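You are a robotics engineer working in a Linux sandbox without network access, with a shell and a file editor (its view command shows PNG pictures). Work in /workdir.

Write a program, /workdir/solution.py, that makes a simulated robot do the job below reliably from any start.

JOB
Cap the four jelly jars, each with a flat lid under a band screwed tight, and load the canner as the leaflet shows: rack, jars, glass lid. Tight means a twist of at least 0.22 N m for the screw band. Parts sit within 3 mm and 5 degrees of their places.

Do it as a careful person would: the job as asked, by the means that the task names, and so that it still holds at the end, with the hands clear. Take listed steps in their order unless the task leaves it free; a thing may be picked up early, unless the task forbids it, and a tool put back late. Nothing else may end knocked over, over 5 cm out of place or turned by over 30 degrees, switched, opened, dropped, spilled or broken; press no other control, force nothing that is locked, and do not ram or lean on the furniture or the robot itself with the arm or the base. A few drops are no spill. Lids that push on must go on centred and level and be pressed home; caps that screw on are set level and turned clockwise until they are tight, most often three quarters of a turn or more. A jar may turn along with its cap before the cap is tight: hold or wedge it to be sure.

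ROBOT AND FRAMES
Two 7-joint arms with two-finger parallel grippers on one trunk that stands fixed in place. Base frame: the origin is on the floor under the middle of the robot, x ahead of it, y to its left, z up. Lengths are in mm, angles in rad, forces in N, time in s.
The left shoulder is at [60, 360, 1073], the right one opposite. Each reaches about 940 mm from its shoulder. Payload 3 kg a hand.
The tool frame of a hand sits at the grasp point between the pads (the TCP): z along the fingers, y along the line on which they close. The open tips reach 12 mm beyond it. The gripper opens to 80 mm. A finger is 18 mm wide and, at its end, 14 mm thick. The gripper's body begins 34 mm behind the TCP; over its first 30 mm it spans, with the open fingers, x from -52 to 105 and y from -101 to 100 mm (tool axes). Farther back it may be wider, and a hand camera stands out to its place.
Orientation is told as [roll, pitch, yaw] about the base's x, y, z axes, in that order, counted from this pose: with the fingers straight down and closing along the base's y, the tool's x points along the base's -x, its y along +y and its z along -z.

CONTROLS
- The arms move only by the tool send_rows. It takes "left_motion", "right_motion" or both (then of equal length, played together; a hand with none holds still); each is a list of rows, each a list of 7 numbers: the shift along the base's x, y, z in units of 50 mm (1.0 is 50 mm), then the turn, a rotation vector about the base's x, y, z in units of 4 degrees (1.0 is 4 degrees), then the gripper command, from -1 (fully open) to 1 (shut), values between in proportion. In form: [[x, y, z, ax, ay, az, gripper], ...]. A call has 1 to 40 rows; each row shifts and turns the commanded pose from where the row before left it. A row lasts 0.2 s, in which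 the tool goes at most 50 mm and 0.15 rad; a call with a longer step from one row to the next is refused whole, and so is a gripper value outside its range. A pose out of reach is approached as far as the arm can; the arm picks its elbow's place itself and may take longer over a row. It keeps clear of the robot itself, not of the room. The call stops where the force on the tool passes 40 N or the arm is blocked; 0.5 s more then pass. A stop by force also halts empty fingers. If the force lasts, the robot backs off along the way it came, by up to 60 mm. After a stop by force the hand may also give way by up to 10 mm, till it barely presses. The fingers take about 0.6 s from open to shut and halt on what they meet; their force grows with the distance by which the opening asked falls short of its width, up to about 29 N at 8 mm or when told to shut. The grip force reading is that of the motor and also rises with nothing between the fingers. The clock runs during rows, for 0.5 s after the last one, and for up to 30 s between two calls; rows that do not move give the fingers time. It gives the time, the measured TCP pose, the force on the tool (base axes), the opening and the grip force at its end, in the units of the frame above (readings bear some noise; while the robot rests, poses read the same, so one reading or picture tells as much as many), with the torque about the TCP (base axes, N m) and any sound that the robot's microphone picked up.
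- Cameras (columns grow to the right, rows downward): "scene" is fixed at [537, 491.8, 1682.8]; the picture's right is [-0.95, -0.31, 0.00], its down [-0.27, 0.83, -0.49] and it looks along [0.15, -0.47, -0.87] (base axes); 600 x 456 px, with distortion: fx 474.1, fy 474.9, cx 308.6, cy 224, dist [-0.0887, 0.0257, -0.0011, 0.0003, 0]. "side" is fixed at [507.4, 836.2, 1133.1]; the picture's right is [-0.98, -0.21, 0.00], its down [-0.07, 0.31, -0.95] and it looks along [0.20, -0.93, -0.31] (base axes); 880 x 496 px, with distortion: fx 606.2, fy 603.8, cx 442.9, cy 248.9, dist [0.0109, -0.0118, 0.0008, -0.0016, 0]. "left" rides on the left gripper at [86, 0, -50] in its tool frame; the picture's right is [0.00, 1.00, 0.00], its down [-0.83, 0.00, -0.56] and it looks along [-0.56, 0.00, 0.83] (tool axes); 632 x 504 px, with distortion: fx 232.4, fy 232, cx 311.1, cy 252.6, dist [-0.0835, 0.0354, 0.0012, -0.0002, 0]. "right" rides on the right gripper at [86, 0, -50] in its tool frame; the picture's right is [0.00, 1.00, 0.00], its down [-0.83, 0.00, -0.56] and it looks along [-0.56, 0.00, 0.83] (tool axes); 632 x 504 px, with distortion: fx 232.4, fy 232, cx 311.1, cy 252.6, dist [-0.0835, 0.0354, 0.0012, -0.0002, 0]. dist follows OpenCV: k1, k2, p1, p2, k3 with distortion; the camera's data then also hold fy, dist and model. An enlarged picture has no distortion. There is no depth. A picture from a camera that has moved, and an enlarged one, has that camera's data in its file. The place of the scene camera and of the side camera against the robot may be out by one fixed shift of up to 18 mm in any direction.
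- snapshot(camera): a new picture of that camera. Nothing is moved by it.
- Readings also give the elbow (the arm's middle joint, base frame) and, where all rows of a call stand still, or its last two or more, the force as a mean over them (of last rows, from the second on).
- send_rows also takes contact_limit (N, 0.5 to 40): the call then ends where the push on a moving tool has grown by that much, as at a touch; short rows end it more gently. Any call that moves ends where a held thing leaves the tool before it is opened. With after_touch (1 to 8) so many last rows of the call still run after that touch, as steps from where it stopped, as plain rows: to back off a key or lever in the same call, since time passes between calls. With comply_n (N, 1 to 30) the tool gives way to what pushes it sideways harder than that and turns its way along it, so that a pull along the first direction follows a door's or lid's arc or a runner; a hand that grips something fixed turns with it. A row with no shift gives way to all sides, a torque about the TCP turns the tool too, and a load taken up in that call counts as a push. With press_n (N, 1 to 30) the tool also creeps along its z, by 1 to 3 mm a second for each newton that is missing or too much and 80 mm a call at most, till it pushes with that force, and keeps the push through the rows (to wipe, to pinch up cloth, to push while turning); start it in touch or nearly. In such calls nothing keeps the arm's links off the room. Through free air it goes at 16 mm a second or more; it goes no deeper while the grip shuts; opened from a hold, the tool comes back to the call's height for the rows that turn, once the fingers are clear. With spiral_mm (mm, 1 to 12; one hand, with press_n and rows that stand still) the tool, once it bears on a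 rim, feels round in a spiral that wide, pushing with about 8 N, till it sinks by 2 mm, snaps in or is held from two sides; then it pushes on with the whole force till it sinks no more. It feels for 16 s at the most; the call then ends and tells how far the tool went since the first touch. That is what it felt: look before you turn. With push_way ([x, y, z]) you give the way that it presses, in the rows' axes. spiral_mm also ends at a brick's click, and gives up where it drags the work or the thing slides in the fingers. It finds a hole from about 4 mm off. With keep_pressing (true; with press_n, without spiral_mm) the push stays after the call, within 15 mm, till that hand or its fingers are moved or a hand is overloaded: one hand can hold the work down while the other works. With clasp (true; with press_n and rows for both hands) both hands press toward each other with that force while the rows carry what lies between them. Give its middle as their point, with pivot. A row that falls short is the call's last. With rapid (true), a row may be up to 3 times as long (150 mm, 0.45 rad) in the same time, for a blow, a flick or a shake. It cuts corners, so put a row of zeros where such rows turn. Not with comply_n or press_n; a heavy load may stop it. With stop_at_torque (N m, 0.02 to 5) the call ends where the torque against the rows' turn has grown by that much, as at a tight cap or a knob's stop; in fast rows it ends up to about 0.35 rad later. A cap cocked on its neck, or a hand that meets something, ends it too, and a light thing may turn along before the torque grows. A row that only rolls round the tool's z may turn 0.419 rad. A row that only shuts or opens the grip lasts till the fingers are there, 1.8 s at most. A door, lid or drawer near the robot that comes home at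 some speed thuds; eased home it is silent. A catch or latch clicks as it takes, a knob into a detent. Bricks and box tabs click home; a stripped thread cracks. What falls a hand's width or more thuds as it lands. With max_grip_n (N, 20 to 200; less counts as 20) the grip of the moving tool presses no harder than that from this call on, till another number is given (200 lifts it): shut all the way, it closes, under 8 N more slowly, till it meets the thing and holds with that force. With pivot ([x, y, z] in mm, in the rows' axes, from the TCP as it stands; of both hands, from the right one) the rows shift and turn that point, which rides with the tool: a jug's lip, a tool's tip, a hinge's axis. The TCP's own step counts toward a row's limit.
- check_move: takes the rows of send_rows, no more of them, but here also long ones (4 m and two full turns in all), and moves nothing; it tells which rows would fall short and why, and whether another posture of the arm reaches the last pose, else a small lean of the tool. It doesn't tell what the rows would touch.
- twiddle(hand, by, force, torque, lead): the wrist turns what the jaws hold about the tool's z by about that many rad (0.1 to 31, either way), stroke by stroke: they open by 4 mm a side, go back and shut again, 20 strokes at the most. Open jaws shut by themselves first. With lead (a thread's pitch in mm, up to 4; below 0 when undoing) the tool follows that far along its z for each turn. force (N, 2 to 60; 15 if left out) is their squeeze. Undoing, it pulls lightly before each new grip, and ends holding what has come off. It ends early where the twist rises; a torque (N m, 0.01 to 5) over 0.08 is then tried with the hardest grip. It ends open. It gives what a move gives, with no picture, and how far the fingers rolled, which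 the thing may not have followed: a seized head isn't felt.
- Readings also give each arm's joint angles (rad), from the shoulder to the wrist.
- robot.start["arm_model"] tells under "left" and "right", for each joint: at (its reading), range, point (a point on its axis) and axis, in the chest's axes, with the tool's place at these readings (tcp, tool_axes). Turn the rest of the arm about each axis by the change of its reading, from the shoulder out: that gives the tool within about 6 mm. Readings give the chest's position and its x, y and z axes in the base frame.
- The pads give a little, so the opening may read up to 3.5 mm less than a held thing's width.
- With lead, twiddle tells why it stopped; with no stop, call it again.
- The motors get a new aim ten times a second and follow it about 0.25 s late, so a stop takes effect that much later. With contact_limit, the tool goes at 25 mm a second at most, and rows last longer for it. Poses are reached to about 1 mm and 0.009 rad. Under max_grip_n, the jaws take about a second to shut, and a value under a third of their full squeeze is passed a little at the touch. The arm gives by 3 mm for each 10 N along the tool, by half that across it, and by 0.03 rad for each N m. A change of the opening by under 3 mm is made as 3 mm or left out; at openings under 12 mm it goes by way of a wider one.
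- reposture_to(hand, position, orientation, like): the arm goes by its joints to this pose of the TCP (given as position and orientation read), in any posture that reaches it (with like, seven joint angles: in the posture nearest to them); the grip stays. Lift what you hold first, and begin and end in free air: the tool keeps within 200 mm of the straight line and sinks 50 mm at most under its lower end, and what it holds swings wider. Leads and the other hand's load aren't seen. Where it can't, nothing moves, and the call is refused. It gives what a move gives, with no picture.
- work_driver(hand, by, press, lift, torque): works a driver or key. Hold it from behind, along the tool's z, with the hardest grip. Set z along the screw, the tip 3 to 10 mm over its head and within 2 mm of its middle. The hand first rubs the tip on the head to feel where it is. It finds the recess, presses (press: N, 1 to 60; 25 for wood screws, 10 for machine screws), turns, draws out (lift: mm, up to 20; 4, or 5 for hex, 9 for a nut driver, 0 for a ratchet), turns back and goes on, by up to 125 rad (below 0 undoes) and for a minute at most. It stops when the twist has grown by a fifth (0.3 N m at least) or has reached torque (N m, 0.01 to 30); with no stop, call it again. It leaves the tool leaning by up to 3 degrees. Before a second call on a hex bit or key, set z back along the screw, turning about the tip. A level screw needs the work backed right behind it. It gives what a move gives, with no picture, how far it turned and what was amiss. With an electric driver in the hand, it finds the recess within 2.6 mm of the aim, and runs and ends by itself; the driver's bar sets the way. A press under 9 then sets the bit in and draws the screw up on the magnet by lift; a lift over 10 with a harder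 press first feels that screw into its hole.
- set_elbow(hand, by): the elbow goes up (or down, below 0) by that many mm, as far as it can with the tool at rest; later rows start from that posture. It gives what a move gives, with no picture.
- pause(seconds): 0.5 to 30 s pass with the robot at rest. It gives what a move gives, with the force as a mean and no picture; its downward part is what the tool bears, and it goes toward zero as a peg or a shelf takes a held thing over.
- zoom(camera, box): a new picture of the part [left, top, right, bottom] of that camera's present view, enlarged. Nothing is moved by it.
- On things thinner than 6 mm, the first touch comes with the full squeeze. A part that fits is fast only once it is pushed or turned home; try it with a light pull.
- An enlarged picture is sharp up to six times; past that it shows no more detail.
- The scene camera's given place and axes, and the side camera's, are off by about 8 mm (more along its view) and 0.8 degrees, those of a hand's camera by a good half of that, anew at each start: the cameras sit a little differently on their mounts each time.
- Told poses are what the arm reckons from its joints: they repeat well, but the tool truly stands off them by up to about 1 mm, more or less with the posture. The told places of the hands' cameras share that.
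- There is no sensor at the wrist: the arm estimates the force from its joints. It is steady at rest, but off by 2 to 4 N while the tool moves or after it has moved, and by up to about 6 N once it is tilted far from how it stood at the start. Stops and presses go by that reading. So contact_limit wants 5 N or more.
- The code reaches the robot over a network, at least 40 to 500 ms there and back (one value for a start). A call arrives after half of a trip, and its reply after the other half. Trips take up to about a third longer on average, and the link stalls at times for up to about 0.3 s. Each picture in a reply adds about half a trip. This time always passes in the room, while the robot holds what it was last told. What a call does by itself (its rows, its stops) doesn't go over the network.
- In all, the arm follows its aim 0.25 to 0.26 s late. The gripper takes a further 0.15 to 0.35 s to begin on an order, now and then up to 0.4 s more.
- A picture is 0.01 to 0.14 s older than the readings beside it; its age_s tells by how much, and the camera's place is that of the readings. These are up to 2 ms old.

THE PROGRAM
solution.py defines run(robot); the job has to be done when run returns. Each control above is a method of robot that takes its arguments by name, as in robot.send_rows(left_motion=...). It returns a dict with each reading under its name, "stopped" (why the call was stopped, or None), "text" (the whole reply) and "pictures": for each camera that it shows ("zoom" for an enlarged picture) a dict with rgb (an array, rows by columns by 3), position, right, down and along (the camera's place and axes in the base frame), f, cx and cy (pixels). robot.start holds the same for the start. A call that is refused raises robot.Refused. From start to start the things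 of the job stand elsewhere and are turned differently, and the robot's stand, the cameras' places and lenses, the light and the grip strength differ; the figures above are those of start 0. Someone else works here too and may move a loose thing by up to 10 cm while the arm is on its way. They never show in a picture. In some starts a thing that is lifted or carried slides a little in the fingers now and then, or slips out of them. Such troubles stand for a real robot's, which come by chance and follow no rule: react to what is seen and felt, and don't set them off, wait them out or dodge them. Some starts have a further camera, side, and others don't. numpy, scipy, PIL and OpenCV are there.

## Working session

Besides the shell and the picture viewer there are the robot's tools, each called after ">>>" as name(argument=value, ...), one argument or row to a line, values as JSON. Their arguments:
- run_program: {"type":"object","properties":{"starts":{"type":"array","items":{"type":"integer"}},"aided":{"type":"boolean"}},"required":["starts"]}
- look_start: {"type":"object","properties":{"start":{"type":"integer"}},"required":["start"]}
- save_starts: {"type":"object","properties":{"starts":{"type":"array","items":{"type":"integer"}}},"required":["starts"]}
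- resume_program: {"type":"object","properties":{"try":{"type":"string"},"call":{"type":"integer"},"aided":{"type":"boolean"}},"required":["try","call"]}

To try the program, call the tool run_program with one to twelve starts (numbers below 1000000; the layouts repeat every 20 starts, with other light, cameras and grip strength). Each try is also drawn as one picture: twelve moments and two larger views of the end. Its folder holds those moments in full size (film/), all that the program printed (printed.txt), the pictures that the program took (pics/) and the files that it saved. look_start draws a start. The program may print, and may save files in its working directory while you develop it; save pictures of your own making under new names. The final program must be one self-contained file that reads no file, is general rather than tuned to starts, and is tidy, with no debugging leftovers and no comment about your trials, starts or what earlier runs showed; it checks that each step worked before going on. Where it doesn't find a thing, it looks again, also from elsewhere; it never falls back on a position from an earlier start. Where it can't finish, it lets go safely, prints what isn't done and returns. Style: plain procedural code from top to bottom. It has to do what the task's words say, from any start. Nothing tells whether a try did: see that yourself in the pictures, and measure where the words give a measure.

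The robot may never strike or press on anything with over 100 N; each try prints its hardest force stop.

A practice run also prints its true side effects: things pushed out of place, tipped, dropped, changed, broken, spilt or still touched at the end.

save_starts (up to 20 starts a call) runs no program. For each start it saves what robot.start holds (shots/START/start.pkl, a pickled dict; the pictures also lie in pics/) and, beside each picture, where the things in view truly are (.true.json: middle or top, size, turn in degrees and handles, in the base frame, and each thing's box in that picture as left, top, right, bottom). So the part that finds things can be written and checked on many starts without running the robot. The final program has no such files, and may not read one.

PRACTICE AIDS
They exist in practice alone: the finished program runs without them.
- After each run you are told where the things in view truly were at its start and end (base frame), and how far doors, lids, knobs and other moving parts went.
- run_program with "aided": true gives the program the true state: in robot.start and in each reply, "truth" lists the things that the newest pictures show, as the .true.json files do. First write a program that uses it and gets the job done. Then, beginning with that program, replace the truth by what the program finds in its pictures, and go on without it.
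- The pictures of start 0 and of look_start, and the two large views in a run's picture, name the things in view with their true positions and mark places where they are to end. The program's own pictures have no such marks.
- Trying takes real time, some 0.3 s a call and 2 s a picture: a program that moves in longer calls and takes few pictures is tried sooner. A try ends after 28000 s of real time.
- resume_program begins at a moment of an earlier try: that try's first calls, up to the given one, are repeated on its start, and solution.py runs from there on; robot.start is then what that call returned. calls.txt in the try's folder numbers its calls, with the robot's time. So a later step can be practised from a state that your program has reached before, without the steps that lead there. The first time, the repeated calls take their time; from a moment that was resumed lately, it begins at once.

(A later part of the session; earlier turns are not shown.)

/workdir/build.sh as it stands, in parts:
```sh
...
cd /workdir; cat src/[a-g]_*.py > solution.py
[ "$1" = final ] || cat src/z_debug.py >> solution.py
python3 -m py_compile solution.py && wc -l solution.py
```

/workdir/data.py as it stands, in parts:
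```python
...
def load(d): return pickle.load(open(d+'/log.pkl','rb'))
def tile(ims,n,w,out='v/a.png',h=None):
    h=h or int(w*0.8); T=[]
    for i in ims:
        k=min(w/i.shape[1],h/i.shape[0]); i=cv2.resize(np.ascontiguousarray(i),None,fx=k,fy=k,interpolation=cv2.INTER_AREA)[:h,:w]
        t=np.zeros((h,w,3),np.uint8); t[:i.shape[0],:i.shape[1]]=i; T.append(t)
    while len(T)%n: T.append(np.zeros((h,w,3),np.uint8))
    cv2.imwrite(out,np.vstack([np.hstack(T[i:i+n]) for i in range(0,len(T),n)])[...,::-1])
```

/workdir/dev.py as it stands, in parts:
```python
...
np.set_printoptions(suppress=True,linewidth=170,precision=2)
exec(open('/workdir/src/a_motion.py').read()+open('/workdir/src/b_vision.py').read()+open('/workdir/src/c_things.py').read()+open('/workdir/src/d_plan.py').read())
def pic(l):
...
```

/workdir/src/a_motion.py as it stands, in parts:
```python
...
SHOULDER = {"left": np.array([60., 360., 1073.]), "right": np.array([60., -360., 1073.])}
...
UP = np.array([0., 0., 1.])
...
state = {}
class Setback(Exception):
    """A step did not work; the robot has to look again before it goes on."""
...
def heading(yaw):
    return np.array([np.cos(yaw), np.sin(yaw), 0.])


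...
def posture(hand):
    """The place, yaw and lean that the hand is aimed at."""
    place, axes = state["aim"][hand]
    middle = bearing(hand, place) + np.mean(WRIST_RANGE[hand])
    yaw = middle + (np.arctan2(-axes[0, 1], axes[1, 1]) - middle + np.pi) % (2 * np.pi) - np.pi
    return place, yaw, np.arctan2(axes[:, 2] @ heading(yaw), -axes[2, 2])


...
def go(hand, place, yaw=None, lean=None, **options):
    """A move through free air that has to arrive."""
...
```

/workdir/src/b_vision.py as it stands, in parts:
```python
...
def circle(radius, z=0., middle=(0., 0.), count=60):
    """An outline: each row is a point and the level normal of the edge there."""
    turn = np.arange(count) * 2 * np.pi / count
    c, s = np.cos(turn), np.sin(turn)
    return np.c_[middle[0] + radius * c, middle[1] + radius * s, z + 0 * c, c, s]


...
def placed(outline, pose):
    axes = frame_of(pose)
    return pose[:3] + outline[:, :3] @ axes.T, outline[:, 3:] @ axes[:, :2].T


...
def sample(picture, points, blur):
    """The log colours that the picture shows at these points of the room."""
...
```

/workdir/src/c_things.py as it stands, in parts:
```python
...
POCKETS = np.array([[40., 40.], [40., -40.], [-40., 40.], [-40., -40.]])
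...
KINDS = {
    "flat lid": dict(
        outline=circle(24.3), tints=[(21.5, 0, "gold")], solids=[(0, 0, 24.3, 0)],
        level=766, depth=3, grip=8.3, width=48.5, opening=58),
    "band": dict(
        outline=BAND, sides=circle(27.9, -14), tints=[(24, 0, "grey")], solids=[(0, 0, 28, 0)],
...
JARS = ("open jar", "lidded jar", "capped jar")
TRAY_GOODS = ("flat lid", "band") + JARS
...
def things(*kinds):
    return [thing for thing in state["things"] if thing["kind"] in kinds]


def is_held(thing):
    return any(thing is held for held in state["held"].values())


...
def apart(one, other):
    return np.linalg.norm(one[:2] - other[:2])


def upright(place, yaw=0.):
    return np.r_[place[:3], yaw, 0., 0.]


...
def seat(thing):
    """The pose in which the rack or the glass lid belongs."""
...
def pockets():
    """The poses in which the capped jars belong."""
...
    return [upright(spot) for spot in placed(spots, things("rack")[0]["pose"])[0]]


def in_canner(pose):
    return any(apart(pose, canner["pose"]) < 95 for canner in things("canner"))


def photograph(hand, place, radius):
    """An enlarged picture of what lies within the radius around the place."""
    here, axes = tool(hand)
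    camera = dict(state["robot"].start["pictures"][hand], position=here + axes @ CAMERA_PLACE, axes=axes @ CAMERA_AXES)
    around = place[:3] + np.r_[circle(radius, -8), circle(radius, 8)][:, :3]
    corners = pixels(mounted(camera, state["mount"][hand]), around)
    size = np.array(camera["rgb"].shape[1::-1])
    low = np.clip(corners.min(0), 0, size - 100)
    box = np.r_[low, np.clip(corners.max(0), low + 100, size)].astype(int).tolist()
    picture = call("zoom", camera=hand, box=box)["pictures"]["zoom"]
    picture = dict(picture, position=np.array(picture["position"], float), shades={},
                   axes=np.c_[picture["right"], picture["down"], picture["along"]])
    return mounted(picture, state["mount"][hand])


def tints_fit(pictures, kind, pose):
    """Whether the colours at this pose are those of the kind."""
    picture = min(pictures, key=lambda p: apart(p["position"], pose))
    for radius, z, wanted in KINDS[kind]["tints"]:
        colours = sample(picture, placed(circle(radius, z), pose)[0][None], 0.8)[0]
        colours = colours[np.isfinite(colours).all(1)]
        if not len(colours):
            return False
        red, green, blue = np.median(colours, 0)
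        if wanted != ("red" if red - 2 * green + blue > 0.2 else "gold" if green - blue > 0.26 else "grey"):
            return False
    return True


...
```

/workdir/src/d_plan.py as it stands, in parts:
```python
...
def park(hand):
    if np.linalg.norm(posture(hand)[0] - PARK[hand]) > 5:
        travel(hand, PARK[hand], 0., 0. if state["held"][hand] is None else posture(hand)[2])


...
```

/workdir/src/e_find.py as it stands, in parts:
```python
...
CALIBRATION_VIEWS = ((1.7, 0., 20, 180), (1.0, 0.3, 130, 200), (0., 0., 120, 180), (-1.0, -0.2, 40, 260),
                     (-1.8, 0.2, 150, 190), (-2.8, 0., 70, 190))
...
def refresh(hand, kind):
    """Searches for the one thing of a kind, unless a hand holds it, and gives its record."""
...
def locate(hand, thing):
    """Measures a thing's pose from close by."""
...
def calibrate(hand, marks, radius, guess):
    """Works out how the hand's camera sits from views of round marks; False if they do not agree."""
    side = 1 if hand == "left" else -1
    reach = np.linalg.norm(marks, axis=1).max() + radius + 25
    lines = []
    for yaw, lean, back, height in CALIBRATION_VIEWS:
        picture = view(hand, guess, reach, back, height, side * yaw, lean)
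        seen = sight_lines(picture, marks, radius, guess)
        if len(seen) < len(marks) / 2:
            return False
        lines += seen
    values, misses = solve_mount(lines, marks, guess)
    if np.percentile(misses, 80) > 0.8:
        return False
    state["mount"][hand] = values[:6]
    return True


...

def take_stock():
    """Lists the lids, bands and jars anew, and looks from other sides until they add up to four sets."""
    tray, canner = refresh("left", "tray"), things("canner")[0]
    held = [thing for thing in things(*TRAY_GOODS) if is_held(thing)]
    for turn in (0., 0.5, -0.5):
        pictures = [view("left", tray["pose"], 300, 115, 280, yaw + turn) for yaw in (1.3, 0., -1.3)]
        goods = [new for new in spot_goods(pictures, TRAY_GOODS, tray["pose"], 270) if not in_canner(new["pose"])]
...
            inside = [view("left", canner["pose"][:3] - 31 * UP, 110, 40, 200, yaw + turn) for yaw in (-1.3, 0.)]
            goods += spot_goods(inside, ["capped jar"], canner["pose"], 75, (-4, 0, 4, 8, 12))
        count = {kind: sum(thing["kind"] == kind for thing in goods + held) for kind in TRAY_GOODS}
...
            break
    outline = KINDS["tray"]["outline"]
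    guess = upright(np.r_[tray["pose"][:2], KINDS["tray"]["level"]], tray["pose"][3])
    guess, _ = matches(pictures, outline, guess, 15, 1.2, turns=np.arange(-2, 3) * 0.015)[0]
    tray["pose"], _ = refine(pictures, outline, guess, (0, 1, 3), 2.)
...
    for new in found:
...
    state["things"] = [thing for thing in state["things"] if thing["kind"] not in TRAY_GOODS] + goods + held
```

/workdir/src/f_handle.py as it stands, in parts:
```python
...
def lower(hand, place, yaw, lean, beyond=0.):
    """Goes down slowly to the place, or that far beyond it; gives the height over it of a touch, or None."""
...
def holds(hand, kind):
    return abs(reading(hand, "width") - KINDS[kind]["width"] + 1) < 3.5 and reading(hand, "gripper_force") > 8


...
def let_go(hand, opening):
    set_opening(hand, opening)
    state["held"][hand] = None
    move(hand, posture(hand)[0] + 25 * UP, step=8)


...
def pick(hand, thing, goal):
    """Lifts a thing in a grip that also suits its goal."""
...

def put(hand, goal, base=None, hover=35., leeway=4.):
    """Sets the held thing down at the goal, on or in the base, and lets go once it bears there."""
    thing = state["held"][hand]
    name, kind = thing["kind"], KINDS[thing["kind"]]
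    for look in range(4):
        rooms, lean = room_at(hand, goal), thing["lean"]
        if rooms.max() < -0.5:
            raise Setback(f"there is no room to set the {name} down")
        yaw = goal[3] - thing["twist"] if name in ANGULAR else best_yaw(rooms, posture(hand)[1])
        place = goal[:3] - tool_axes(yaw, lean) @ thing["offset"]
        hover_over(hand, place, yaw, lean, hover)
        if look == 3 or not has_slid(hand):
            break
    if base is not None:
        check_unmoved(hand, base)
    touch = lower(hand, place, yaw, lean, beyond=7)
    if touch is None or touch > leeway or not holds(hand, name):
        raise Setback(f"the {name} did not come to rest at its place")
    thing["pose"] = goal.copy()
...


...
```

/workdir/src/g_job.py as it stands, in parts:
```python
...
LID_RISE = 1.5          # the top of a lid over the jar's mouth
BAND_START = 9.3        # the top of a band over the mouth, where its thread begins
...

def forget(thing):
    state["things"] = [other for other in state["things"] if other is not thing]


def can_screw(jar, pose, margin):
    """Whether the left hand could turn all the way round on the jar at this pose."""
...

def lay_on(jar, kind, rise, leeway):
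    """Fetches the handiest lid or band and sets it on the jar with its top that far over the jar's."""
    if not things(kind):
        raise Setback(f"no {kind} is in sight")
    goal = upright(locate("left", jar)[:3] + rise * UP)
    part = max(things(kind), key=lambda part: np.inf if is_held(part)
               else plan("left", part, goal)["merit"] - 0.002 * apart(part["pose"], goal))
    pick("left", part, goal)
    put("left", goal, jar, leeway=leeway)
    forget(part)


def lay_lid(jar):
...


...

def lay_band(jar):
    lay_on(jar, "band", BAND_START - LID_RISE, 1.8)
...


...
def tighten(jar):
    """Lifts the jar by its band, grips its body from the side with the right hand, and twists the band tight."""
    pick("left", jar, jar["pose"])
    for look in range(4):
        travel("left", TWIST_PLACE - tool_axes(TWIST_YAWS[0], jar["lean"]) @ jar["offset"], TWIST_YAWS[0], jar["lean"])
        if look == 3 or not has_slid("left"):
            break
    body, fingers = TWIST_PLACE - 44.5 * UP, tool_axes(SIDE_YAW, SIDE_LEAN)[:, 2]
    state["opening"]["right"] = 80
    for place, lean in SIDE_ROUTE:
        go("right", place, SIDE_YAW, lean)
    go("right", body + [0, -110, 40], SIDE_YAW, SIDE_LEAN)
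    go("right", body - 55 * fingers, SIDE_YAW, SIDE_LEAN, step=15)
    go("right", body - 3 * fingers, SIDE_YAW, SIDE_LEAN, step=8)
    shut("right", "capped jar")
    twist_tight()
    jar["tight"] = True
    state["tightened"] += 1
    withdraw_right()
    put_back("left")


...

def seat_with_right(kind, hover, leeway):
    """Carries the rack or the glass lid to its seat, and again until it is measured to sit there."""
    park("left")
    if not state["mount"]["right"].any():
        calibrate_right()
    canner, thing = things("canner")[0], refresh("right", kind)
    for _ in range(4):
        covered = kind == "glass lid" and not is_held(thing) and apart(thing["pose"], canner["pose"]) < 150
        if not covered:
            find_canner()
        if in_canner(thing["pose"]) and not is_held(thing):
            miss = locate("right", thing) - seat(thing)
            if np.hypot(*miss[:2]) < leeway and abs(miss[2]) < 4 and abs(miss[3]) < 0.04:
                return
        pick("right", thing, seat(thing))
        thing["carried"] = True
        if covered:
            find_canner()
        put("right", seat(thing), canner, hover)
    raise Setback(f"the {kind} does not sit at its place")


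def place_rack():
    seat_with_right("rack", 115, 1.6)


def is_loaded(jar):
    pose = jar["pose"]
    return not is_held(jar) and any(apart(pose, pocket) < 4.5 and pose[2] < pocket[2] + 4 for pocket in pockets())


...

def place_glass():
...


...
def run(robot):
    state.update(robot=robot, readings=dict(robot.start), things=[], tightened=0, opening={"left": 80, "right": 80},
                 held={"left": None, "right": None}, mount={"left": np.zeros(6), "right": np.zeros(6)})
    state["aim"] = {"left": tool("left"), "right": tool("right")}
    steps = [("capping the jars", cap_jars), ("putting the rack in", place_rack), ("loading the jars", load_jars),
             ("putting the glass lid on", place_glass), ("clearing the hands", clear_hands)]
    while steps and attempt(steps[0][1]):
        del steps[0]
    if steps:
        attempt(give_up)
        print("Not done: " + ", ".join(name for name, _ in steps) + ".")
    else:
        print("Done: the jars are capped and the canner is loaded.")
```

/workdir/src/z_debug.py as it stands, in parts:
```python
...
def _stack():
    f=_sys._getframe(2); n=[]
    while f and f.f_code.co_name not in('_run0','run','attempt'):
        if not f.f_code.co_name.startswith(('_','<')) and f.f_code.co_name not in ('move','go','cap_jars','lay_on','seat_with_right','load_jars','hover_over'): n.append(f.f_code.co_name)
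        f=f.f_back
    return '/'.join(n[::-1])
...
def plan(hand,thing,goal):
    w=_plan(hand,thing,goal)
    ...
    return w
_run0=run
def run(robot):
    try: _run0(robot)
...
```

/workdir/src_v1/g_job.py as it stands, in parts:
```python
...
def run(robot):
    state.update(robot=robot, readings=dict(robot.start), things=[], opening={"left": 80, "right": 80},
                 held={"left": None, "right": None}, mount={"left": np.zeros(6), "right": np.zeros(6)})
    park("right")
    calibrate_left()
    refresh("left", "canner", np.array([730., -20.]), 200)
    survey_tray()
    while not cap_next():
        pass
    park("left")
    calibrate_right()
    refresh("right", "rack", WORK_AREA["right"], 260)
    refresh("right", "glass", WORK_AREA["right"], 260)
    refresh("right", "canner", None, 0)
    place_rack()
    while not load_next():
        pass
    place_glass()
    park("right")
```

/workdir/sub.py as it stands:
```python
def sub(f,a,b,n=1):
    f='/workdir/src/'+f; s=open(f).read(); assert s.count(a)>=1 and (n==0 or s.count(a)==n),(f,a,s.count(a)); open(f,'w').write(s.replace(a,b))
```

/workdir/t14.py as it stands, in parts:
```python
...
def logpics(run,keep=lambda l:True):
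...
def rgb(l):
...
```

```bash
cd /workdir && python3 - <<'E'
from sub import sub
c='c_things.py'
sub(c,'''    """The poses in which the capped jars belong."""
    spots = np.c_[POCKETS, np.tile([KINDS["capped jar"]["depth"], 0, 0], (4, 1))]
    return [upright(spot) for spot in placed(spots, things("rack")[0]["pose"])[0]]
''','''    """The poses in which the capped jars belong, reckoned half from the rack and half from the canner."""
    rack = things("rack")[0]
    spots = np.c_[POCKETS, np.tile([KINDS["capped jar"]["depth"], 0, 0], (4, 1))]
    return [upright(spot) for spot in placed(spots, (rack["pose"] + seat(rack)) / 2)[0]]
''')
sub(c,'''    picture = dict(picture, position=np.array(picture["position"], float), shades={},
''','''    picture = dict(picture, position=np.array(picture["position"], float), shades={}, cast=state["cast"][hand],
''')
sub(c,'''def tints_fit(pictures, kind, pose):
    """Whether the colours at this pose are those of the kind."""
    picture = min(pictures, key=lambda p: apart(p["position"], pose))
    for radius, z, wanted in KINDS[kind]["tints"]:
        colours = sample(picture, placed(circle(radius, z), pose)[0][None], 0.8)[0]
        colours = colours[np.isfinite(colours).all(1)]
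        if not len(colours):
            return False
        red, green, blue = np.median(colours, 0)
        if wanted != ("red" if red - 2 * green + blue > 0.2 else "gold" if green - blue > 0.26 else "grey"):
            return False
    return True
''','''def hues(picture, points):
    """How red and how yellow the picture is at these points; not numbers if it does not show them."""
    colours = sample(picture, points[None], 0.8)[0]
    colours = colours[np.isfinite(colours).all(1)]
    red, green, blue = np.median(colours, 0) if len(colours) else np.full(3, np.nan)
    return red - 2 * green + blue, green - blue


def tint(picture, points):
    """The colour at these points, judged against the cast that bare metal has in this camera's pictures."""
    redness, yellowness = hues(picture, points)
    if np.isnan(redness):
        return None
    return "red" if redness > 0.25 else "gold" if yellowness > picture["cast"] + 0.22 else "grey"


def tints_fit(pictures, kind, pose):
    """Whether the colours at this pose are those of the kind."""
    picture = min(pictures, key=lambda p: apart(p["position"], pose))
    return all(tint(picture, placed(circle(radius, z), pose)[0]) == wanted for radius, z, wanted in KINDS[kind]["tints"])
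''')
e='e_find.py'
sub(e,'''    """Works out how the hand's camera sits from views of round marks; False if they do not agree."""''',
'''    """Works out the camera's mount and colour cast from views of round marks on metal; False if they disagree."""''')
sub(e,'''    lines = []
    for yaw, lean, back, height in CALIBRATION_VIEWS:''','''    metal = placed(np.vstack([circle(radius + 10, 0, mark, 20) for mark in marks]), guess)[0]
    lines, casts = [], []
    for yaw, lean, back, height in CALIBRATION_VIEWS:''')
sub(e,'''        lines += seen
''','''        lines += seen
        casts.append(hues(picture, metal)[1])
''')
sub(e,'''    state["mount"][hand] = values[:6]
''','''    state["mount"][hand], state["cast"][hand] = values[:6], np.median(casts)
''')
sub(e,'''def take_stock():''','''def is_confirmed(thing):
    try:
        locate("left", thing)
    except Setback:
        return False
    return True


def adds_up(goods):
    """Whether these lids, bands and jars make four sets."""
    count = {kind: sum(thing["kind"] == kind for thing in goods) for kind in TRAY_GOODS}
    return (sum(count[kind] for kind in JARS) == 4 and count["flat lid"] == count["open jar"]
            and count["band"] == count["open jar"] + count["lidded jar"])


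def take_stock():''')
sub(e,'''    """Lists the lids, bands and jars anew, and looks from other sides until they add up to four sets."""''',
'''    """Lists the lids, bands and jars anew; while they do not add up, it looks from other sides, then from close by."""''')
sub(e,'''        count = {kind: sum(thing["kind"] == kind for thing in goods + held) for kind in TRAY_GOODS}
        if (sum(count[kind] for kind in JARS) == 4 and count["flat lid"] == count["open jar"]
                and count["band"] == count["open jar"] + count["lidded jar"]):
            break
''','''        if adds_up(goods + held):
            break
''')
sub(e,'''    found = [new for new in goods if new["kind"] == "capped jar"]
    for new in found:
        new["tight"] = state["tightened"] >= count["capped jar"] or any(apart(pose, new["pose"]) < 15 for pose in tight)
    state["things"] = [thing for thing in state["things"] if thing["kind"] not in TRAY_GOODS] + goods + held
''','''    state["things"] = [thing for thing in state["things"] if thing["kind"] not in TRAY_GOODS] + goods + held
    if not adds_up(goods + held):
        for thing in goods:
            if not is_confirmed(thing):
                forget(thing)
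    all_tight = state["tightened"] >= len(things("capped jar"))
    for jar in things("capped jar"):
        jar.setdefault("tight", all_tight or any(apart(pose, jar["pose"]) < 15 for pose in tight))
''')
g='g_job.py'
sub(g,'''def forget(thing):
    state["things"] = [other for other in state["things"] if other is not thing]


''','')
sub(c,'''def is_held(thing):''','''def forget(thing):
    state["things"] = [other for other in state["things"] if other is not thing]


def is_held(thing):''')
f='f_handle.py'
sub(f,'''def put(hand, goal, base=None, hover=35., leeway=4.):
    """Sets the held thing down at the goal, on or in the base, and lets go once it bears there."""
    thing = state["held"][hand]
    name, kind = thing["kind"], KINDS[thing["kind"]]
''','''def bring_down(hand, goal, base, hover=35.):
    """Lowers the held thing to the goal, on or in the base, until it bears; gives its height over the goal."""
    thing = state["held"][hand]
    name = thing["kind"]
''')
sub(f,'''    if touch is None or touch > leeway or not holds(hand, name):
        raise Setback(f"the {name} did not come to rest at its place")
    thing["pose"] = goal.copy()
    let_go(hand, kind["width"] + 5 if name == "capped jar" else kind["opening"])
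''','''    if touch is None or not holds(hand, name):
        raise Setback(f"the {name} did not come to rest at its place")
    return touch


def put(hand, goal, base=None, hover=35., leeway=4.):
    """Sets the held thing down at the goal and lets go, unless it bears too high there."""
    thing = state["held"][hand]
    name, kind = thing["kind"], KINDS[thing["kind"]]
    if bring_down(hand, goal, base, hover) > leeway:
        raise Setback(f"the {name} met something above its place")
    thing["pose"] = goal.copy()
    let_go(hand, kind["width"] + 5 if name == "capped jar" else kind["opening"])
''')
sub(g,'''def lay_on(jar, kind, rise, leeway):
    """Fetches the handiest lid or band and sets it on the jar with its top that far over the jar's."""''',
'''def fetch(jar, kind, rise):
    """Picks up the handiest lid or band for the jar; gives it and its goal, that far over the jar's top."""''')
sub(g,'''    pick("left", part, goal)
    put("left", goal, jar, leeway=leeway)
    forget(part)
''','''    pick("left", part, goal)
    return part, goal
''')
sub(g,'''    lay_on(jar, "flat lid", LID_RISE, 6.5)
    jar.update(kind="lidded jar", pose=upright(jar["pose"][:3] + LID_RISE * UP))
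''','''    lid, goal = fetch(jar, "flat lid", LID_RISE)
    put("left", goal, jar, leeway=6.5)
    forget(lid)
    jar.update(kind="lidded jar", pose=goal)
''')
sub(g,'''def lay_band(jar):
    lay_on(jar, "band", BAND_START - LID_RISE, 1.8)
    jar.update(kind="capped jar", pose=upright(jar["pose"][:3] + (BAND_START - LID_RISE) * UP))
''','''def has_caught(jar):
    """Lifts a band that stopped high. If no lid shows under it, it has the jar on its thread and goes down again."""
    here, yaw, lean = posture("left")
    go("left", here + 35 * UP, step=8)
    rim, normals = placed(circle(22.3), jar["pose"])
    if tint(photograph("left", jar["pose"], 36), rim[normals @ heading(yaw) < -0.8]) == "gold":
        return False
    return lower("left", here, yaw, lean, beyond=5) is not None


def lay_band(jar):
    band, goal = fetch(jar, "band", BAND_START - LID_RISE)
    if bring_down("left", goal, jar) > 1.8 and not has_caught(jar):
        raise Setback("the band did not go over the jar's neck")
    let_go("left", KINDS["band"]["opening"])
    forget(band)
    jar.update(kind="capped jar", pose=goal)
''')
sub(g,'''    for _ in range(4):
        covered =''','''    for leeway in leeway + 0.25 * np.arange(5):
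        covered =''')
sub(g,'abs(miss[3]) < 0.04:','abs(miss[3]) < leeway / 70:')
sub(g,'seat_with_right("rack", 115, 1.6)','seat_with_right("rack", 115, 1.)')
sub(g,'seat_with_right("glass lid", 35, 2.5)','seat_with_right("glass lid", 35, 1.8)')
s=open('src/'+g).read()
i=s.index('def is_loaded(jar):'); j=s.index('def place_glass():')
s=s[:i]+'''def stands_in(jar, pocket, leeway):
    return apart(jar["pose"], pocket) < leeway and jar["pose"][2] < pocket[2] + 4


def load_jar(hand, jar, pocket):
    """Sets the jar in the pocket, and again with a corrected aim until it is measured to stand in its middle."""
    park("left" if hand == "right" else "right")
    rack = things("rack")[0]
    locate(hand, things("canner")[0])
    locate(hand, rack)
    pocket = min(pockets(), key=lambda other: apart(other, pocket))
    goal = pocket.copy()
    for leeway in (1.5, 1.8, 2.1):
        pick(hand, jar, goal)
        put(hand, goal, rack, 115)
        goal[:2] += np.clip((pocket - locate(hand, jar))[:2] / 2, -1, 1)
        if stands_in(jar, pocket, leeway):
            jar["loaded"] = True
            return
    raise Setback("the jar does not stand in its pocket")


def survey_load():
    """Finds the canner, the rack and the jars anew, and notes which jars stand in their pockets."""
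    park("right")
    locate("left", refresh("left", "canner"))
    rack = things("rack")[0]
    rack["pose"] = seat(rack)
    take_stock()
    locate("left", rack)
    for jar in things("capped jar"):
        if in_canner(jar["pose"]) and not is_held(jar):
            locate("left", jar)
            jar["loaded"] = any(stands_in(jar, pocket, 2.1) for pocket in pockets())


def load_jars():
    """Fills the rack's pockets, the farthest first, each with the hand and the jar that suit it best."""
    if state["unsure"]:
        survey_load()
    for _ in range(4):
        waiting = [jar for jar in things("capped jar") if not jar.get("loaded")]
        waiting = ([jar for jar in waiting if is_held(jar)]
                   or [jar for jar in waiting if in_canner(jar["pose"])][:1] or waiting)
        if not waiting:
            break
        others = [jar["pose"] for jar in things("capped jar") if jar is not waiting[0] and not is_held(jar)]
        free = [pocket for pocket in pockets() if all(apart(pocket, other) > 45 for other in others)] or pockets()
        if in_canner(waiting[0]["pose"]):
            pocket = min(free, key=lambda pocket: apart(pocket, waiting[0]["pose"]))
        else:
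            pocket = max(free, key=lambda pocket: apart(pocket, SHOULDER["left"]))
        ways = [(plan(hand, jar, pocket)["merit"] + (hand == "left") + 0.001 * jar["pose"][0], hand, jar)
                for jar in waiting for hand in ("left", "right") if not is_held(jar) or state["held"][hand] is jar]
        _, hand, jar = max(ways, key=lambda way: way[0])
        load_jar(hand, jar, pocket)
    if sum(bool(jar.get("loaded")) for jar in things("capped jar")) != 4:
        raise Setback("not all four jars are in the rack")


'''+s[j:]
open('src/'+g,'w').write(s)
sub(g,'''                 held={"left": None, "right": None}, mount={"left": np.zeros(6), "right": np.zeros(6)})
''','''                 held={"left": None, "right": None}, mount={"left": np.zeros(6), "right": np.zeros(6)},
                 cast={"left": 0.15, "right": 0.15})
''')
z='z_debug.py'
sub(z,"'lay_on',","'fetch','bring_down',")
sub(z,"_run0=run\n","""_tint=tint
def tint(picture,points):
    t=_tint(picture,points); w=_sys._getframe(1).f_code.co_name
    if w=='has_caught' or _stack().endswith('locate/tints_fit') and abs(hues(picture,points)[1]-picture['cast']-0.22)<0.08: print('TINT',_N[0],_stack(),t,np.round(hues(picture,points),2),'cast %.2f'%picture['cast'])
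    return t
_bring=bring_down
def bring_down(hand,*a):
    t=_bring(hand,*a); print('TOUCH',_N[0],_stack(),state['held'][hand]['kind'],'%.1f'%t,'cast %.2f'%state['cast'][hand]); return t
_run0=run
""")
E
./build.sh; awk 'length>120{print FILENAME": "FNR": "$0}' src/[a-g]_*.py | cut -c5-
cat > t29.py <<'E'
from dev import *
import json
exec('\n'.join(open('t14.py').read().split('\n')[1:14]))
for run in sorted(glob.glob('runs/022_*')):
    a=[];b=[];y=[]
    for l in logpics(run,lambda l:l['where'].endswith('has_slid') and l['kind'] in('capped','band') and ('lay_band' in l['where'] or 'put_back' in l['where'])):
        p=rgb(l); q=l['pose']; back=p['position']-q[:3]; back[2]=0; back/=np.linalg.norm(back)
        rise=(7.8+35) if l['kind']=='band' else 7.8+35-6
        rim,n=placed(circle(22.3),upright(q[:3]-rise*UP)); (a if l['kind']=='band' else b).append(hues(p,rim[n@back>0.8]))
    L=[l for l in load(run) if l['where']=='place_rack/locate']; m=L[-1]['pose']-L[-2]['pose']
    print(run[5:],'stay',np.round(np.array(a)[:,1],2),'along',np.round(np.array(b)[:,1],2),L[-1]['kind'],L[-2]['kind'],m[:2].round(1),round((m[3]+np.pi/4)%(np.pi/2)-np.pi/4,3))
E
python3 t29.py
```

```text
1344 solution.py
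c_things.py: 151:     return all(tint(picture, placed(circle(radius, z), pose)[0]) == wanted for radius, z, wanted in KINDS[kind]["tints"])Traceback (most recent call last):
  File "/workdir/t29.py", line 10, in <module>
    L=[l for l in load(run) if l['where']=='place_rack/locate']; m=L[-1]['pose']-L[-2]['pose']
                                                                                 ~^^^^
IndexError: list index out of range
```

```bash
cd /workdir && sed -i "s/L=\[l for l in load(run) if l\['where'\]=='place_rack\/locate'\]/L=[l for l in load(run) if l['where'].startswith('place_rack') and l['where'].endswith('locate')]/" t29.py && python3 t29.py; python3 - <<'E'
from sub import sub
sub('c_things.py','''    return all(tint(picture, placed(circle(radius, z), pose)[0]) == wanted for radius, z, wanted in KINDS[kind]["tints"])''','''    return all(tint(picture, placed(circle(radius, z), pose)[0]) == wanted
               for radius, z, wanted in KINDS[kind]["tints"])''')
E
```

```text
022_start10 stay [0.7  0.68 0.62 0.65] along [0.2  0.11 0.11 0.13] rack canner [-0.2 -0.6] -0.004
022_start11 stay [0.64 0.64 0.62 0.6 ] along [0.13 0.1  0.15 0.06] rack canner [0.4 0.3] -0.002
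022_start12 stay [0.65 0.65 0.61 0.59] along [0.19 0.09 0.1  0.1 ] rack canner [0.6 0.8] 0.004
022_start13 stay [0.68 0.65 0.67 0.59 0.05 0.06 0.67] along [0.17 0.14 0.09 0.14] rack canner [1.5 0.4] -0.005
022_start14 stay [0.64 0.63 0.65 0.59] along [0.11 0.04 0.04 0.09] rack canner [-0.9 -0.7] 0.001
022_start15 stay [0.63 0.64 0.58 0.57] along [0.17 0.11 0.09 0.1 ] rack canner [-0.2 -0.1] -0.011
022_start16 stay [0.73 0.68 0.67 0.62] along [0.18 0.14 0.11 0.16] rack canner [0.3 0.1] -0.0
022_start17 stay [0.64 0.66 0.59 0.59] along [0.17 0.12 0.1  0.11] rack canner [ 0.9 -0.6] -0.005
022_start18 stay [0.74 0.7  0.72 0.7 ] along [0.17 0.12 0.14 0.18] rack canner [ 0.5 -0.1] 0.003
022_start7 stay [0.61 0.62 0.59 0.58] along [ 0.04  0.05 -0.01  0.05] rack canner [ 0.7 -0.2] 0.004
022_start8 stay [0.63 0.64 0.6  0.6 ] along [0.14 0.05 0.03 0.07] rack canner [-0.7 -0. ] 0.021
022_start9 stay [0.7  0.67 0.66 0.64] along [0.16 0.11 0.12 0.14] rack canner [ 0.3 -1.3] 0.003
```

```bash
cd /workdir && python3 - <<'E'
from sub import sub
e='e_find.py'; g='g_job.py'
sub(e,'''        if any(jar.get("tight") for jar in things("capped jar")) and things("rack"):''','''        if things("rack"):''')
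sub(e,'''    tight = [jar["pose"] for jar in things("capped jar") if jar.get("tight") and not is_held(jar)]
''','''    tight = [jar for jar in things("capped jar") if jar.get("tight")]
''')
sub(e,'''    all_tight = state["tightened"] >= len(things("capped jar"))
    for jar in things("capped jar"):
        jar.setdefault("tight", all_tight or any(apart(pose, jar["pose"]) < 15 for pose in tight))
''','''    all_tight = adds_up(things(*TRAY_GOODS)) and len(tight) >= len(things("capped jar"))
    for jar in things("capped jar"):
        jar.setdefault("tight", all_tight or any(apart(old["pose"], jar["pose"]) < 15 for old in tight))
''')
sub(g,'''    state["tightened"] += 1
''','')
sub(g,' things=[], tightened=0, opening',' things=[], opening')
sub(g,'''    for leeway in leeway + 0.25 * np.arange(5):
''','''    correction = np.zeros(6)
    for leeway in leeway + 0.25 * np.arange(5):
''')
sub(g,'''                return
        pick("right", thing, seat(thing))''','''                return
            correction += correction_for(miss)
        pick("right", thing, seat(thing))''')
sub(g,'''put("right", seat(thing), canner, hover)''','''put("right", seat(thing) + correction, canner, hover)''')
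sub(g,'''        goal[:2] += np.clip((pocket - locate(hand, jar))[:2] / 2, -1, 1)
''','''        goal += correction_for(locate(hand, jar) - pocket)
''')
sub(g,'''def seat_with_right(''','''def correction_for(miss):
    """How to shift the aim after a small miss: by half of it only, since it is partly scatter."""
    most = np.array([1., 1., 0., 0.012, 0., 0.])
    return np.clip(-miss / 2, -most, most)


def seat_with_right(''')
E
./build.sh; awk 'length>120{print FILENAME": "FNR": "$0}' src/[a-g]_*.py | cut -c5-
```

```text
1352 solution.py
```

>>> run_program(
  starts=[100,109,108,119,101,102],
  aided=true,
)

```text
start 100: the program ran to its end; ended at 1432 s after 766 calls; force stops 0; side effects: none; picture: runs/026_start100/film.png
truly, at the start (base frame, mm): enamel canner middle [697.0, -32.0, 800.0], turned 3.0 degrees; jar rack middle [650.0, -278.0, 792.0], turned -89.0 degrees; glass canner lid middle [840.0, -400.0, 771.0], turned -90.0 degrees; grape jelly jar middle [619.0, 172.0, 784.0], turned -92.0 degrees; flat jar lid middle [621.0, 255.0, 765.0], turned -92.0 degrees; grape jelly jar middle [699.0, 170.0, 784.0], turned -92.0 degrees; flat jar lid middle [701.0, 253.0, 765.0], turned -92.0 degrees; grape jelly jar middle [779.0, 168.0, 784.0], turned -92.0 degrees; flat jar lid middle [781.0, 251.0, 765.0], turned -92.0 degrees; grape jelly jar middle [859.0, 165.0, 784.0], turned -92.0 degrees; flat jar lid middle [861.0, 248.0, 765.0], turned -92.0 degrees; screw band middle [624.0, 338.0, 761.0], turned -92.0 degrees; screw band middle [704.0, 336.0, 761.0], turned -92.0 degrees; screw band middle [784.0, 334.0, 761.0], turned -92.0 degrees; screw band middle [864.0, 331.0, 761.0], turned -92.0 degrees; canning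 tray middle [741.0, 252.0, 756.0], turned -92.0 degrees
truly, at the end (base frame, mm): enamel canner middle [697.0, -32.0, 800.0], turned 3.0 degrees; jar rack middle [696.0, -31.0, 796.0], turned -87.0 degrees; glass canner lid middle [697.0, -30.0, 864.0], turned -88.0 degrees; grape jelly jar middle [654.0, 7.0, 787.0], turned -126.0 degrees; flat jar lid middle [654.0, 7.0, 817.0], turned -126.0 degrees; grape jelly jar middle [658.0, -74.0, 787.0], turned -48.0 degrees; flat jar lid middle [659.0, -73.0, 817.0], turned -49.0 degrees; grape jelly jar middle [734.0, 12.0, 787.0], turned 5.0 degrees; flat jar lid middle [734.0, 12.0, 817.0], turned 5.0 degrees; grape jelly jar middle [739.0, -69.0, 787.0], turned 78.0 degrees; flat jar lid middle [739.0, -70.0, 817.0], turned 78.0 degrees; screw band middle [734.0, 12.0, 812.0], turned -92.0 degrees; screw band middle [654.0, 7.0, 812.0], turned 139.0 degrees; screw band middle [658.0, -74.0, 812.0], turned -144.0 degrees; screw band middle [739.0, -69.0, 812.0], turned -18.0 degrees; canning tray middle [741.0, 252.0, 756.0], turned -92.0 degrees
                                                                                                                                                                                                                                                                                                                                                                                                                                                                                                                                                                                                                                                                                                                                                                                                                                                                                                                                                                                                                                                                                                                                                                                                                                                                                                                             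                                                                                                                                                                                                                                                                                                                                                                                                                                                                                                                                                                                                                                                                                                                                                                                                                                                                                                                                                                                                                                                                                                                                                                                                                                                                   end

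start 109: the program ran to its end; ended at 1230 s after 742 calls; force stops 0; side effects: none; picture: runs/026_start109/film.png
truly, at the start (base frame, mm): enamel canner middle [727.0, -24.0, 800.0], turned 0.0 degrees; jar rack middle [650.0, -252.0, 792.0], turned -86.0 degrees; glass canner lid middle [840.0, -400.0, 771.0], turned -90.0 degrees; grape jelly jar middle [614.0, 180.0, 784.0], turned -92.0 degrees; flat jar lid middle [617.0, 263.0, 765.0], turned -92.0 degrees; grape jelly jar middle [694.0, 177.0, 784.0], turned -92.0 degrees; flat jar lid middle [697.0, 260.0, 765.0], turned -92.0 degrees; grape jelly jar middle [774.0, 174.0, 784.0], turned -92.0 degrees; flat jar lid middle [777.0, 257.0, 765.0], turned -92.0 degrees; grape jelly jar middle [854.0, 171.0, 784.0], turned -92.0 degrees; flat jar lid middle [857.0, 254.0, 765.0], turned -92.0 degrees; screw band middle [620.0, 346.0, 761.0], turned -92.0 degrees; screw band middle [700.0, 343.0, 761.0], turned -92.0 degrees; screw band middle [780.0, 340.0, 761.0], turned -92.0 degrees; screw band middle [860.0, 337.0, 761.0], turned -92.0 degrees; canning tray middle [737.0, 258.0, 756.0], turned -92.0 degrees
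truly, at the end (base frame, mm): enamel canner middle [727.0, -24.0, 800.0], turned 0.0 degrees; jar rack middle [727.0, -24.0, 796.0], turned -91.0 degrees; glass canner lid middle [728.0, -24.0, 864.0], turned -90.0 degrees; grape jelly jar middle [767.0, -64.0, 787.0], turned -58.0 degrees; flat jar lid middle [767.0, -64.0, 817.0], turned -59.0 degrees; grape jelly jar middle [688.0, 17.0, 787.0], turned -161.0 degrees; flat jar lid middle [688.0, 17.0, 817.0], turned -161.0 degrees; grape jelly jar middle [687.0, -63.0, 787.0], turned -94.0 degrees; flat jar lid middle [688.0, -63.0, 817.0], turned -95.0 degrees; grape jelly jar middle [769.0, 15.0, 787.0], turned -73.0 degrees; flat jar lid middle [769.0, 15.0, 817.0], turned -74.0 degrees; screw band middle [688.0, 17.0, 812.0], turned 103.0 degrees; screw band middle [767.0, -64.0, 812.0], turned -154.0 degrees; screw band middle [687.0, -63.0, 812.0], turned 171.0 degrees; screw band middle [769.0, 15.0, 812.0], turned -168.0 degrees; canning tray middle [737.0, 259.0, 756.0], turned -92.0 degrees
                                                                                                                                                                                                                                                                                                                                                                                                                                                                                                                                                                                                                                                                                                                                                                                                                                                                                                                                                                                                                                                                                                                                                                                                                                                                                                                                                                            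                                                                                                                                                                                                                                                                                                                                                                                                                                                                                                                                                                                                                                                                                                                                                                                                                                                                                                                                                                                                                                                                                                                                                                                                                    end

start 108: the program ran to its end; ended at 1509 s after 862 calls; force stops 0; side effects: none; picture: runs/026_start108/film.png
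truly, at the start (base frame, mm): enamel canner middle [763.0, -14.0, 800.0], turned -2.0 degrees; jar rack middle [657.0, -274.0, 792.0], turned -88.0 degrees; glass canner lid middle [840.0, -400.0, 771.0], turned -90.0 degrees; grape jelly jar middle [618.0, 165.0, 784.0], turned -91.0 degrees; flat jar lid middle [619.0, 248.0, 765.0], turned -91.0 degrees; grape jelly jar middle [698.0, 163.0, 784.0], turned -91.0 degrees; flat jar lid middle [699.0, 246.0, 765.0], turned -91.0 degrees; grape jelly jar middle [778.0, 161.0, 784.0], turned -91.0 degrees; flat jar lid middle [779.0, 244.0, 765.0], turned -91.0 degrees; grape jelly jar middle [858.0, 159.0, 784.0], turned -91.0 degrees; flat jar lid middle [859.0, 242.0, 765.0], turned -91.0 degrees; screw band middle [621.0, 330.0, 761.0], turned -91.0 degrees; screw band middle [701.0, 329.0, 761.0], turned -91.0 degrees; screw band middle [781.0, 327.0, 761.0], turned -91.0 degrees; screw band middle [861.0, 325.0, 761.0], turned -91.0 degrees; canning tray middle [739.0, 245.0, 756.0], turned -91.0 degrees
truly, at the end (base frame, mm): enamel canner middle [763.0, -14.0, 800.0], turned -2.0 degrees; jar rack middle [762.0, -15.0, 796.0], turned -91.0 degrees; glass canner lid middle [762.0, -15.0, 864.0], turned -90.0 degrees; grape jelly jar middle [801.0, -57.0, 787.0], turned 149.0 degrees; flat jar lid middle [801.0, -57.0, 817.0], turned 147.0 degrees; grape jelly jar middle [723.0, 27.0, 787.0], turned 40.0 degrees; flat jar lid middle [722.0, 26.0, 817.0], turned 38.0 degrees; grape jelly jar middle [722.0, -54.0, 787.0], turned -113.0 degrees; flat jar lid middle [721.0, -54.0, 817.0], turned -114.0 degrees; grape jelly jar middle [804.0, 25.0, 787.0], turned 65.0 degrees; flat jar lid middle [804.0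, 25.0, 817.0], turned 64.0 degrees; screw band middle [722.0, -54.0, 812.0], turned 149.0 degrees; screw band middle [801.0, -57.0, 812.0], turned 53.0 degrees; screw band middle [723.0, 27.0, 812.0], turned -55.0 degrees; screw band middle [804.0, 25.0, 812.0], turned -31.0 degrees; canning tray middle [740.0, 245.0, 756.0], turned -91.0 degrees
truly, parts that move: spray bottle trigger turns from 0 (shut) to 20 (open) degrees: -0 at the start, -0 to -0 on the way, -0 at the end
                                                                                                                                                                                                                                                                                                                                                                                                                                                                                                                                                                                                                                                                                                                                                                                                                                                                                                                                                                                                                                                                                                                                                                                                                                                                                                                                                                                                                                                                                                                                                                                                                                                                                                                                                                                                                                                                                                                                                                                       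                                                                                                                                                                                                                                                                                                                                                                                                                                                                                                                                                                                                         end

start 119: the program ran to its end; ended at 1442 s after 764 calls; force stops 0; side effects: none; picture: runs/026_start119/film.png
truly, at the start (base frame, mm): enamel canner middle [732.0, -26.0, 800.0], turned 1.0 degrees; jar rack middle [654.0, -247.0, 792.0], turned -93.0 degrees; glass canner lid middle [840.0, -400.0, 771.0], turned -90.0 degrees; grape jelly jar middle [631.0, 151.0, 784.0], turned -90.0 degrees; flat jar lid middle [631.0, 234.0, 765.0], turned -90.0 degrees; grape jelly jar middle [711.0, 152.0, 784.0], turned -90.0 degrees; flat jar lid middle [711.0, 235.0, 765.0], turned -90.0 degrees; grape jelly jar middle [791.0, 152.0, 784.0], turned -90.0 degrees; flat jar lid middle [791.0, 235.0, 765.0], turned -90.0 degrees; grape jelly jar middle [871.0, 152.0, 784.0], turned -90.0 degrees; flat jar lid middle [871.0, 235.0, 765.0], turned -90.0 degrees; screw band middle [631.0, 317.0, 761.0], turned -90.0 degrees; screw band middle [711.0, 318.0, 761.0], turned -90.0 degrees; screw band middle [791.0, 318.0, 761.0], turned -90.0 degrees; screw band middle [871.0, 318.0, 761.0], turned -90.0 degrees; canning tray middle [751.0, 235.0, 756.0], turned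 -90.0 degrees
truly, at the end (base frame, mm): enamel canner middle [732.0, -26.0, 800.0], turned 1.0 degrees; jar rack middle [731.0, -26.0, 796.0], turned -89.0 degrees; glass canner lid middle [733.0, -26.0, 864.0], turned -90.0 degrees; grape jelly jar middle [772.0, -65.0, 787.0], turned -53.0 degrees; flat jar lid middle [772.0, -66.0, 817.0], turned -54.0 degrees; grape jelly jar middle [692.0, 13.0, 787.0], turned -52.0 degrees; flat jar lid middle [692.0, 12.0, 817.0], turned -54.0 degrees; grape jelly jar middle [772.0, 14.0, 787.0], turned -86.0 degrees; flat jar lid middle [772.0, 13.0, 817.0], turned -86.0 degrees; grape jelly jar middle [692.0, -67.0, 787.0], turned -70.0 degrees; flat jar lid middle [692.0, -67.0, 817.0], turned -74.0 degrees; screw band middle [772.0, 14.0, 812.0], turned 179.0 degrees; screw band middle [772.0, -65.0, 812.0], turned -149.0 degrees; screw band middle [692.0, 13.0, 812.0], turned -152.0 degrees; screw band middle [692.0, -67.0, 812.0], turned -167.0 degrees; canning tray middle [751.0, 235.0, 756.0], turned -90.0 degrees
                                                                                                                                                                                                                                                                                                                                                                                                                                                                                                                                                                                                                                                                                                                                                                                                                                                                                                                                                                                                                                                                                                                                                                                                                                                                                                                                                              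                                                                                                                                                                                                                                                                                                                                                                                                                                                                                                                                                                                                                                                                                                                                                                                                                                                                                                                                                                                                                                                                                                                                                                                                                                  end

start 101: the program ran to its end; ended at 1227 s after 755 calls; force stops 0; side effects: none; picture: runs/026_start101/film.png
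truly, at the start (base frame, mm): enamel canner middle [685.0, -30.0, 800.0], turned 0.0 degrees; jar rack middle [665.0, -250.0, 792.0], turned -90.0 degrees; glass canner lid middle [840.0, -400.0, 771.0], turned -90.0 degrees; grape jelly jar middle [615.0, 159.0, 784.0], turned -88.0 degrees; flat jar lid middle [612.0, 242.0, 765.0], turned -88.0 degrees; grape jelly jar middle [695.0, 162.0, 784.0], turned -88.0 degrees; flat jar lid middle [692.0, 245.0, 765.0], turned -88.0 degrees; grape jelly jar middle [775.0, 165.0, 784.0], turned -88.0 degrees; flat jar lid middle [772.0, 248.0, 765.0], turned -88.0 degrees; grape jelly jar middle [855.0, 168.0, 784.0], turned -88.0 degrees; flat jar lid middle [852.0, 251.0, 765.0], turned -88.0 degrees; screw band middle [609.0, 324.0, 761.0], turned -88.0 degrees; screw band middle [689.0, 328.0, 761.0], turned -88.0 degrees; screw band middle [768.0, 331.0, 761.0], turned -88.0 degrees; screw band middle [848.0, 334.0, 761.0], turned -88.0 degrees; canning tray middle [732.0, 246.0, 756.0], turned -88.0 degrees
truly, at the end (base frame, mm): enamel canner middle [685.0, -30.0, 800.0], turned 0.0 degrees; jar rack middle [686.0, -30.0, 796.0], turned -90.0 degrees; glass canner lid middle [685.0, -30.0, 864.0], turned -90.0 degrees; grape jelly jar middle [645.0, 9.0, 787.0], turned 20.0 degrees; flat jar lid middle [645.0, 10.0, 817.0], turned 20.0 degrees; grape jelly jar middle [646.0, -71.0, 787.0], turned -100.0 degrees; flat jar lid middle [646.0, -71.0, 817.0], turned -101.0 degrees; grape jelly jar middle [726.0, -70.0, 787.0], turned -113.0 degrees; flat jar lid middle [726.0, -70.0, 817.0], turned -113.0 degrees; grape jelly jar middle [725.0, 10.0, 787.0], turned -71.0 degrees; flat jar lid middle [726.0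, 10.0, 817.0], turned -73.0 degrees; screw band middle [726.0, -70.0, 812.0], turned 152.0 degrees; screw band middle [645.0, 9.0, 812.0], turned -76.0 degrees; screw band middle [646.0, -71.0, 812.0], turned 164.0 degrees; screw band middle [725.0, 10.0, 812.0], turned -167.0 degrees; canning tray middle [732.0, 246.0, 756.0], turned -88.0 degrees
                                                                                                                                                                                                                                                                                                                                                                                                                                                                                                                                                                                                                                                                                                                                                                                                                                                                                                                                                                                                                                                                                                                                                                                                                                                                                                                                                                                                                                                                                                                                                                                                                                                                                                                                                                                                                                                                                                                                                                                                                                                                                                                                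                                                                                                                                                                                                                                                                                                                                                                                                                                                                end

start 102: the program ran to its end; ended at 1279 s after 763 calls; force stops 0; side effects: none; picture: runs/026_start102/film.png
truly, at the start (base frame, mm): enamel canner middle [771.0, 14.0, 800.0], turned 2.0 degrees; jar rack middle [646.0, -258.0, 792.0], turned -93.0 degrees; glass canner lid middle [840.0, -400.0, 771.0], turned -90.0 degrees; grape jelly jar middle [614.0, 186.0, 784.0], turned -91.0 degrees; flat jar lid middle [616.0, 269.0, 765.0], turned -91.0 degrees; grape jelly jar middle [694.0, 184.0, 784.0], turned -91.0 degrees; flat jar lid middle [696.0, 267.0, 765.0], turned -91.0 degrees; grape jelly jar middle [774.0, 182.0, 784.0], turned -91.0 degrees; flat jar lid middle [776.0, 265.0, 765.0], turned -91.0 degrees; grape jelly jar middle [854.0, 181.0, 784.0], turned -91.0 degrees; flat jar lid middle [856.0, 264.0, 765.0], turned -91.0 degrees; screw band middle [617.0, 352.0, 761.0], turned -91.0 degrees; screw band middle [697.0, 350.0, 761.0], turned -91.0 degrees; screw band middle [777.0, 348.0, 761.0], turned -91.0 degrees; screw band middle [857.0, 347.0, 761.0], turned -91.0 degrees; canning tray middle [736.0, 266.0, 756.0], turned -91.0 degrees
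truly, at the end (base frame, mm): enamel canner middle [771.0, 14.0, 800.0], turned 2.0 degrees; jar rack middle [772.0, 13.0, 796.0], turned -89.0 degrees; glass canner lid middle [771.0, 13.0, 864.0], turned 34.0 degrees; grape jelly jar middle [731.0, 52.0, 787.0], turned -162.0 degrees; flat jar lid middle [731.0, 51.0, 817.0], turned -162.0 degrees; grape jelly jar middle [814.0, -26.0, 787.0], turned -94.0 degrees; flat jar lid middle [813.0, -26.0, 817.0], turned -94.0 degrees; grape jelly jar middle [733.0, -28.0, 787.0], turned -141.0 degrees; flat jar lid middle [733.0, -27.0, 817.0], turned -141.0 degrees; grape jelly jar middle [812.0, 55.0, 787.0], turned 64.0 degrees; flat jar lid middle [812.0, 55.0, 817.0], turned 63.0 degrees; screw band middle [733.0, -28.0, 812.0], turned 123.0 degrees; screw band middle [731.0, 52.0, 812.0], turned 103.0 degrees; screw band middle [814.0, -26.0, 812.0], turned 170.0 degrees; screw band middle [812.0, 55.0, 812.0], turned -29.0 degrees; canning tray middle [736.0, 266.0, 756.0], turned -91.0 degrees
                                                                                                                                                                                                                                                                                                                                                                                                                                                                                                                                                                                                                                                                                                                                                                                                                                                                                                                                                                                                                                                                                                                                                                                                                                                                                                                                                                                  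                                                                                                                                                                                                                                                                                                                                                                                                                                                                                                                                                                                                                                                                                                                                                                                                                                                                                                                                                                                                                                                                                                                                                                                                              end
```

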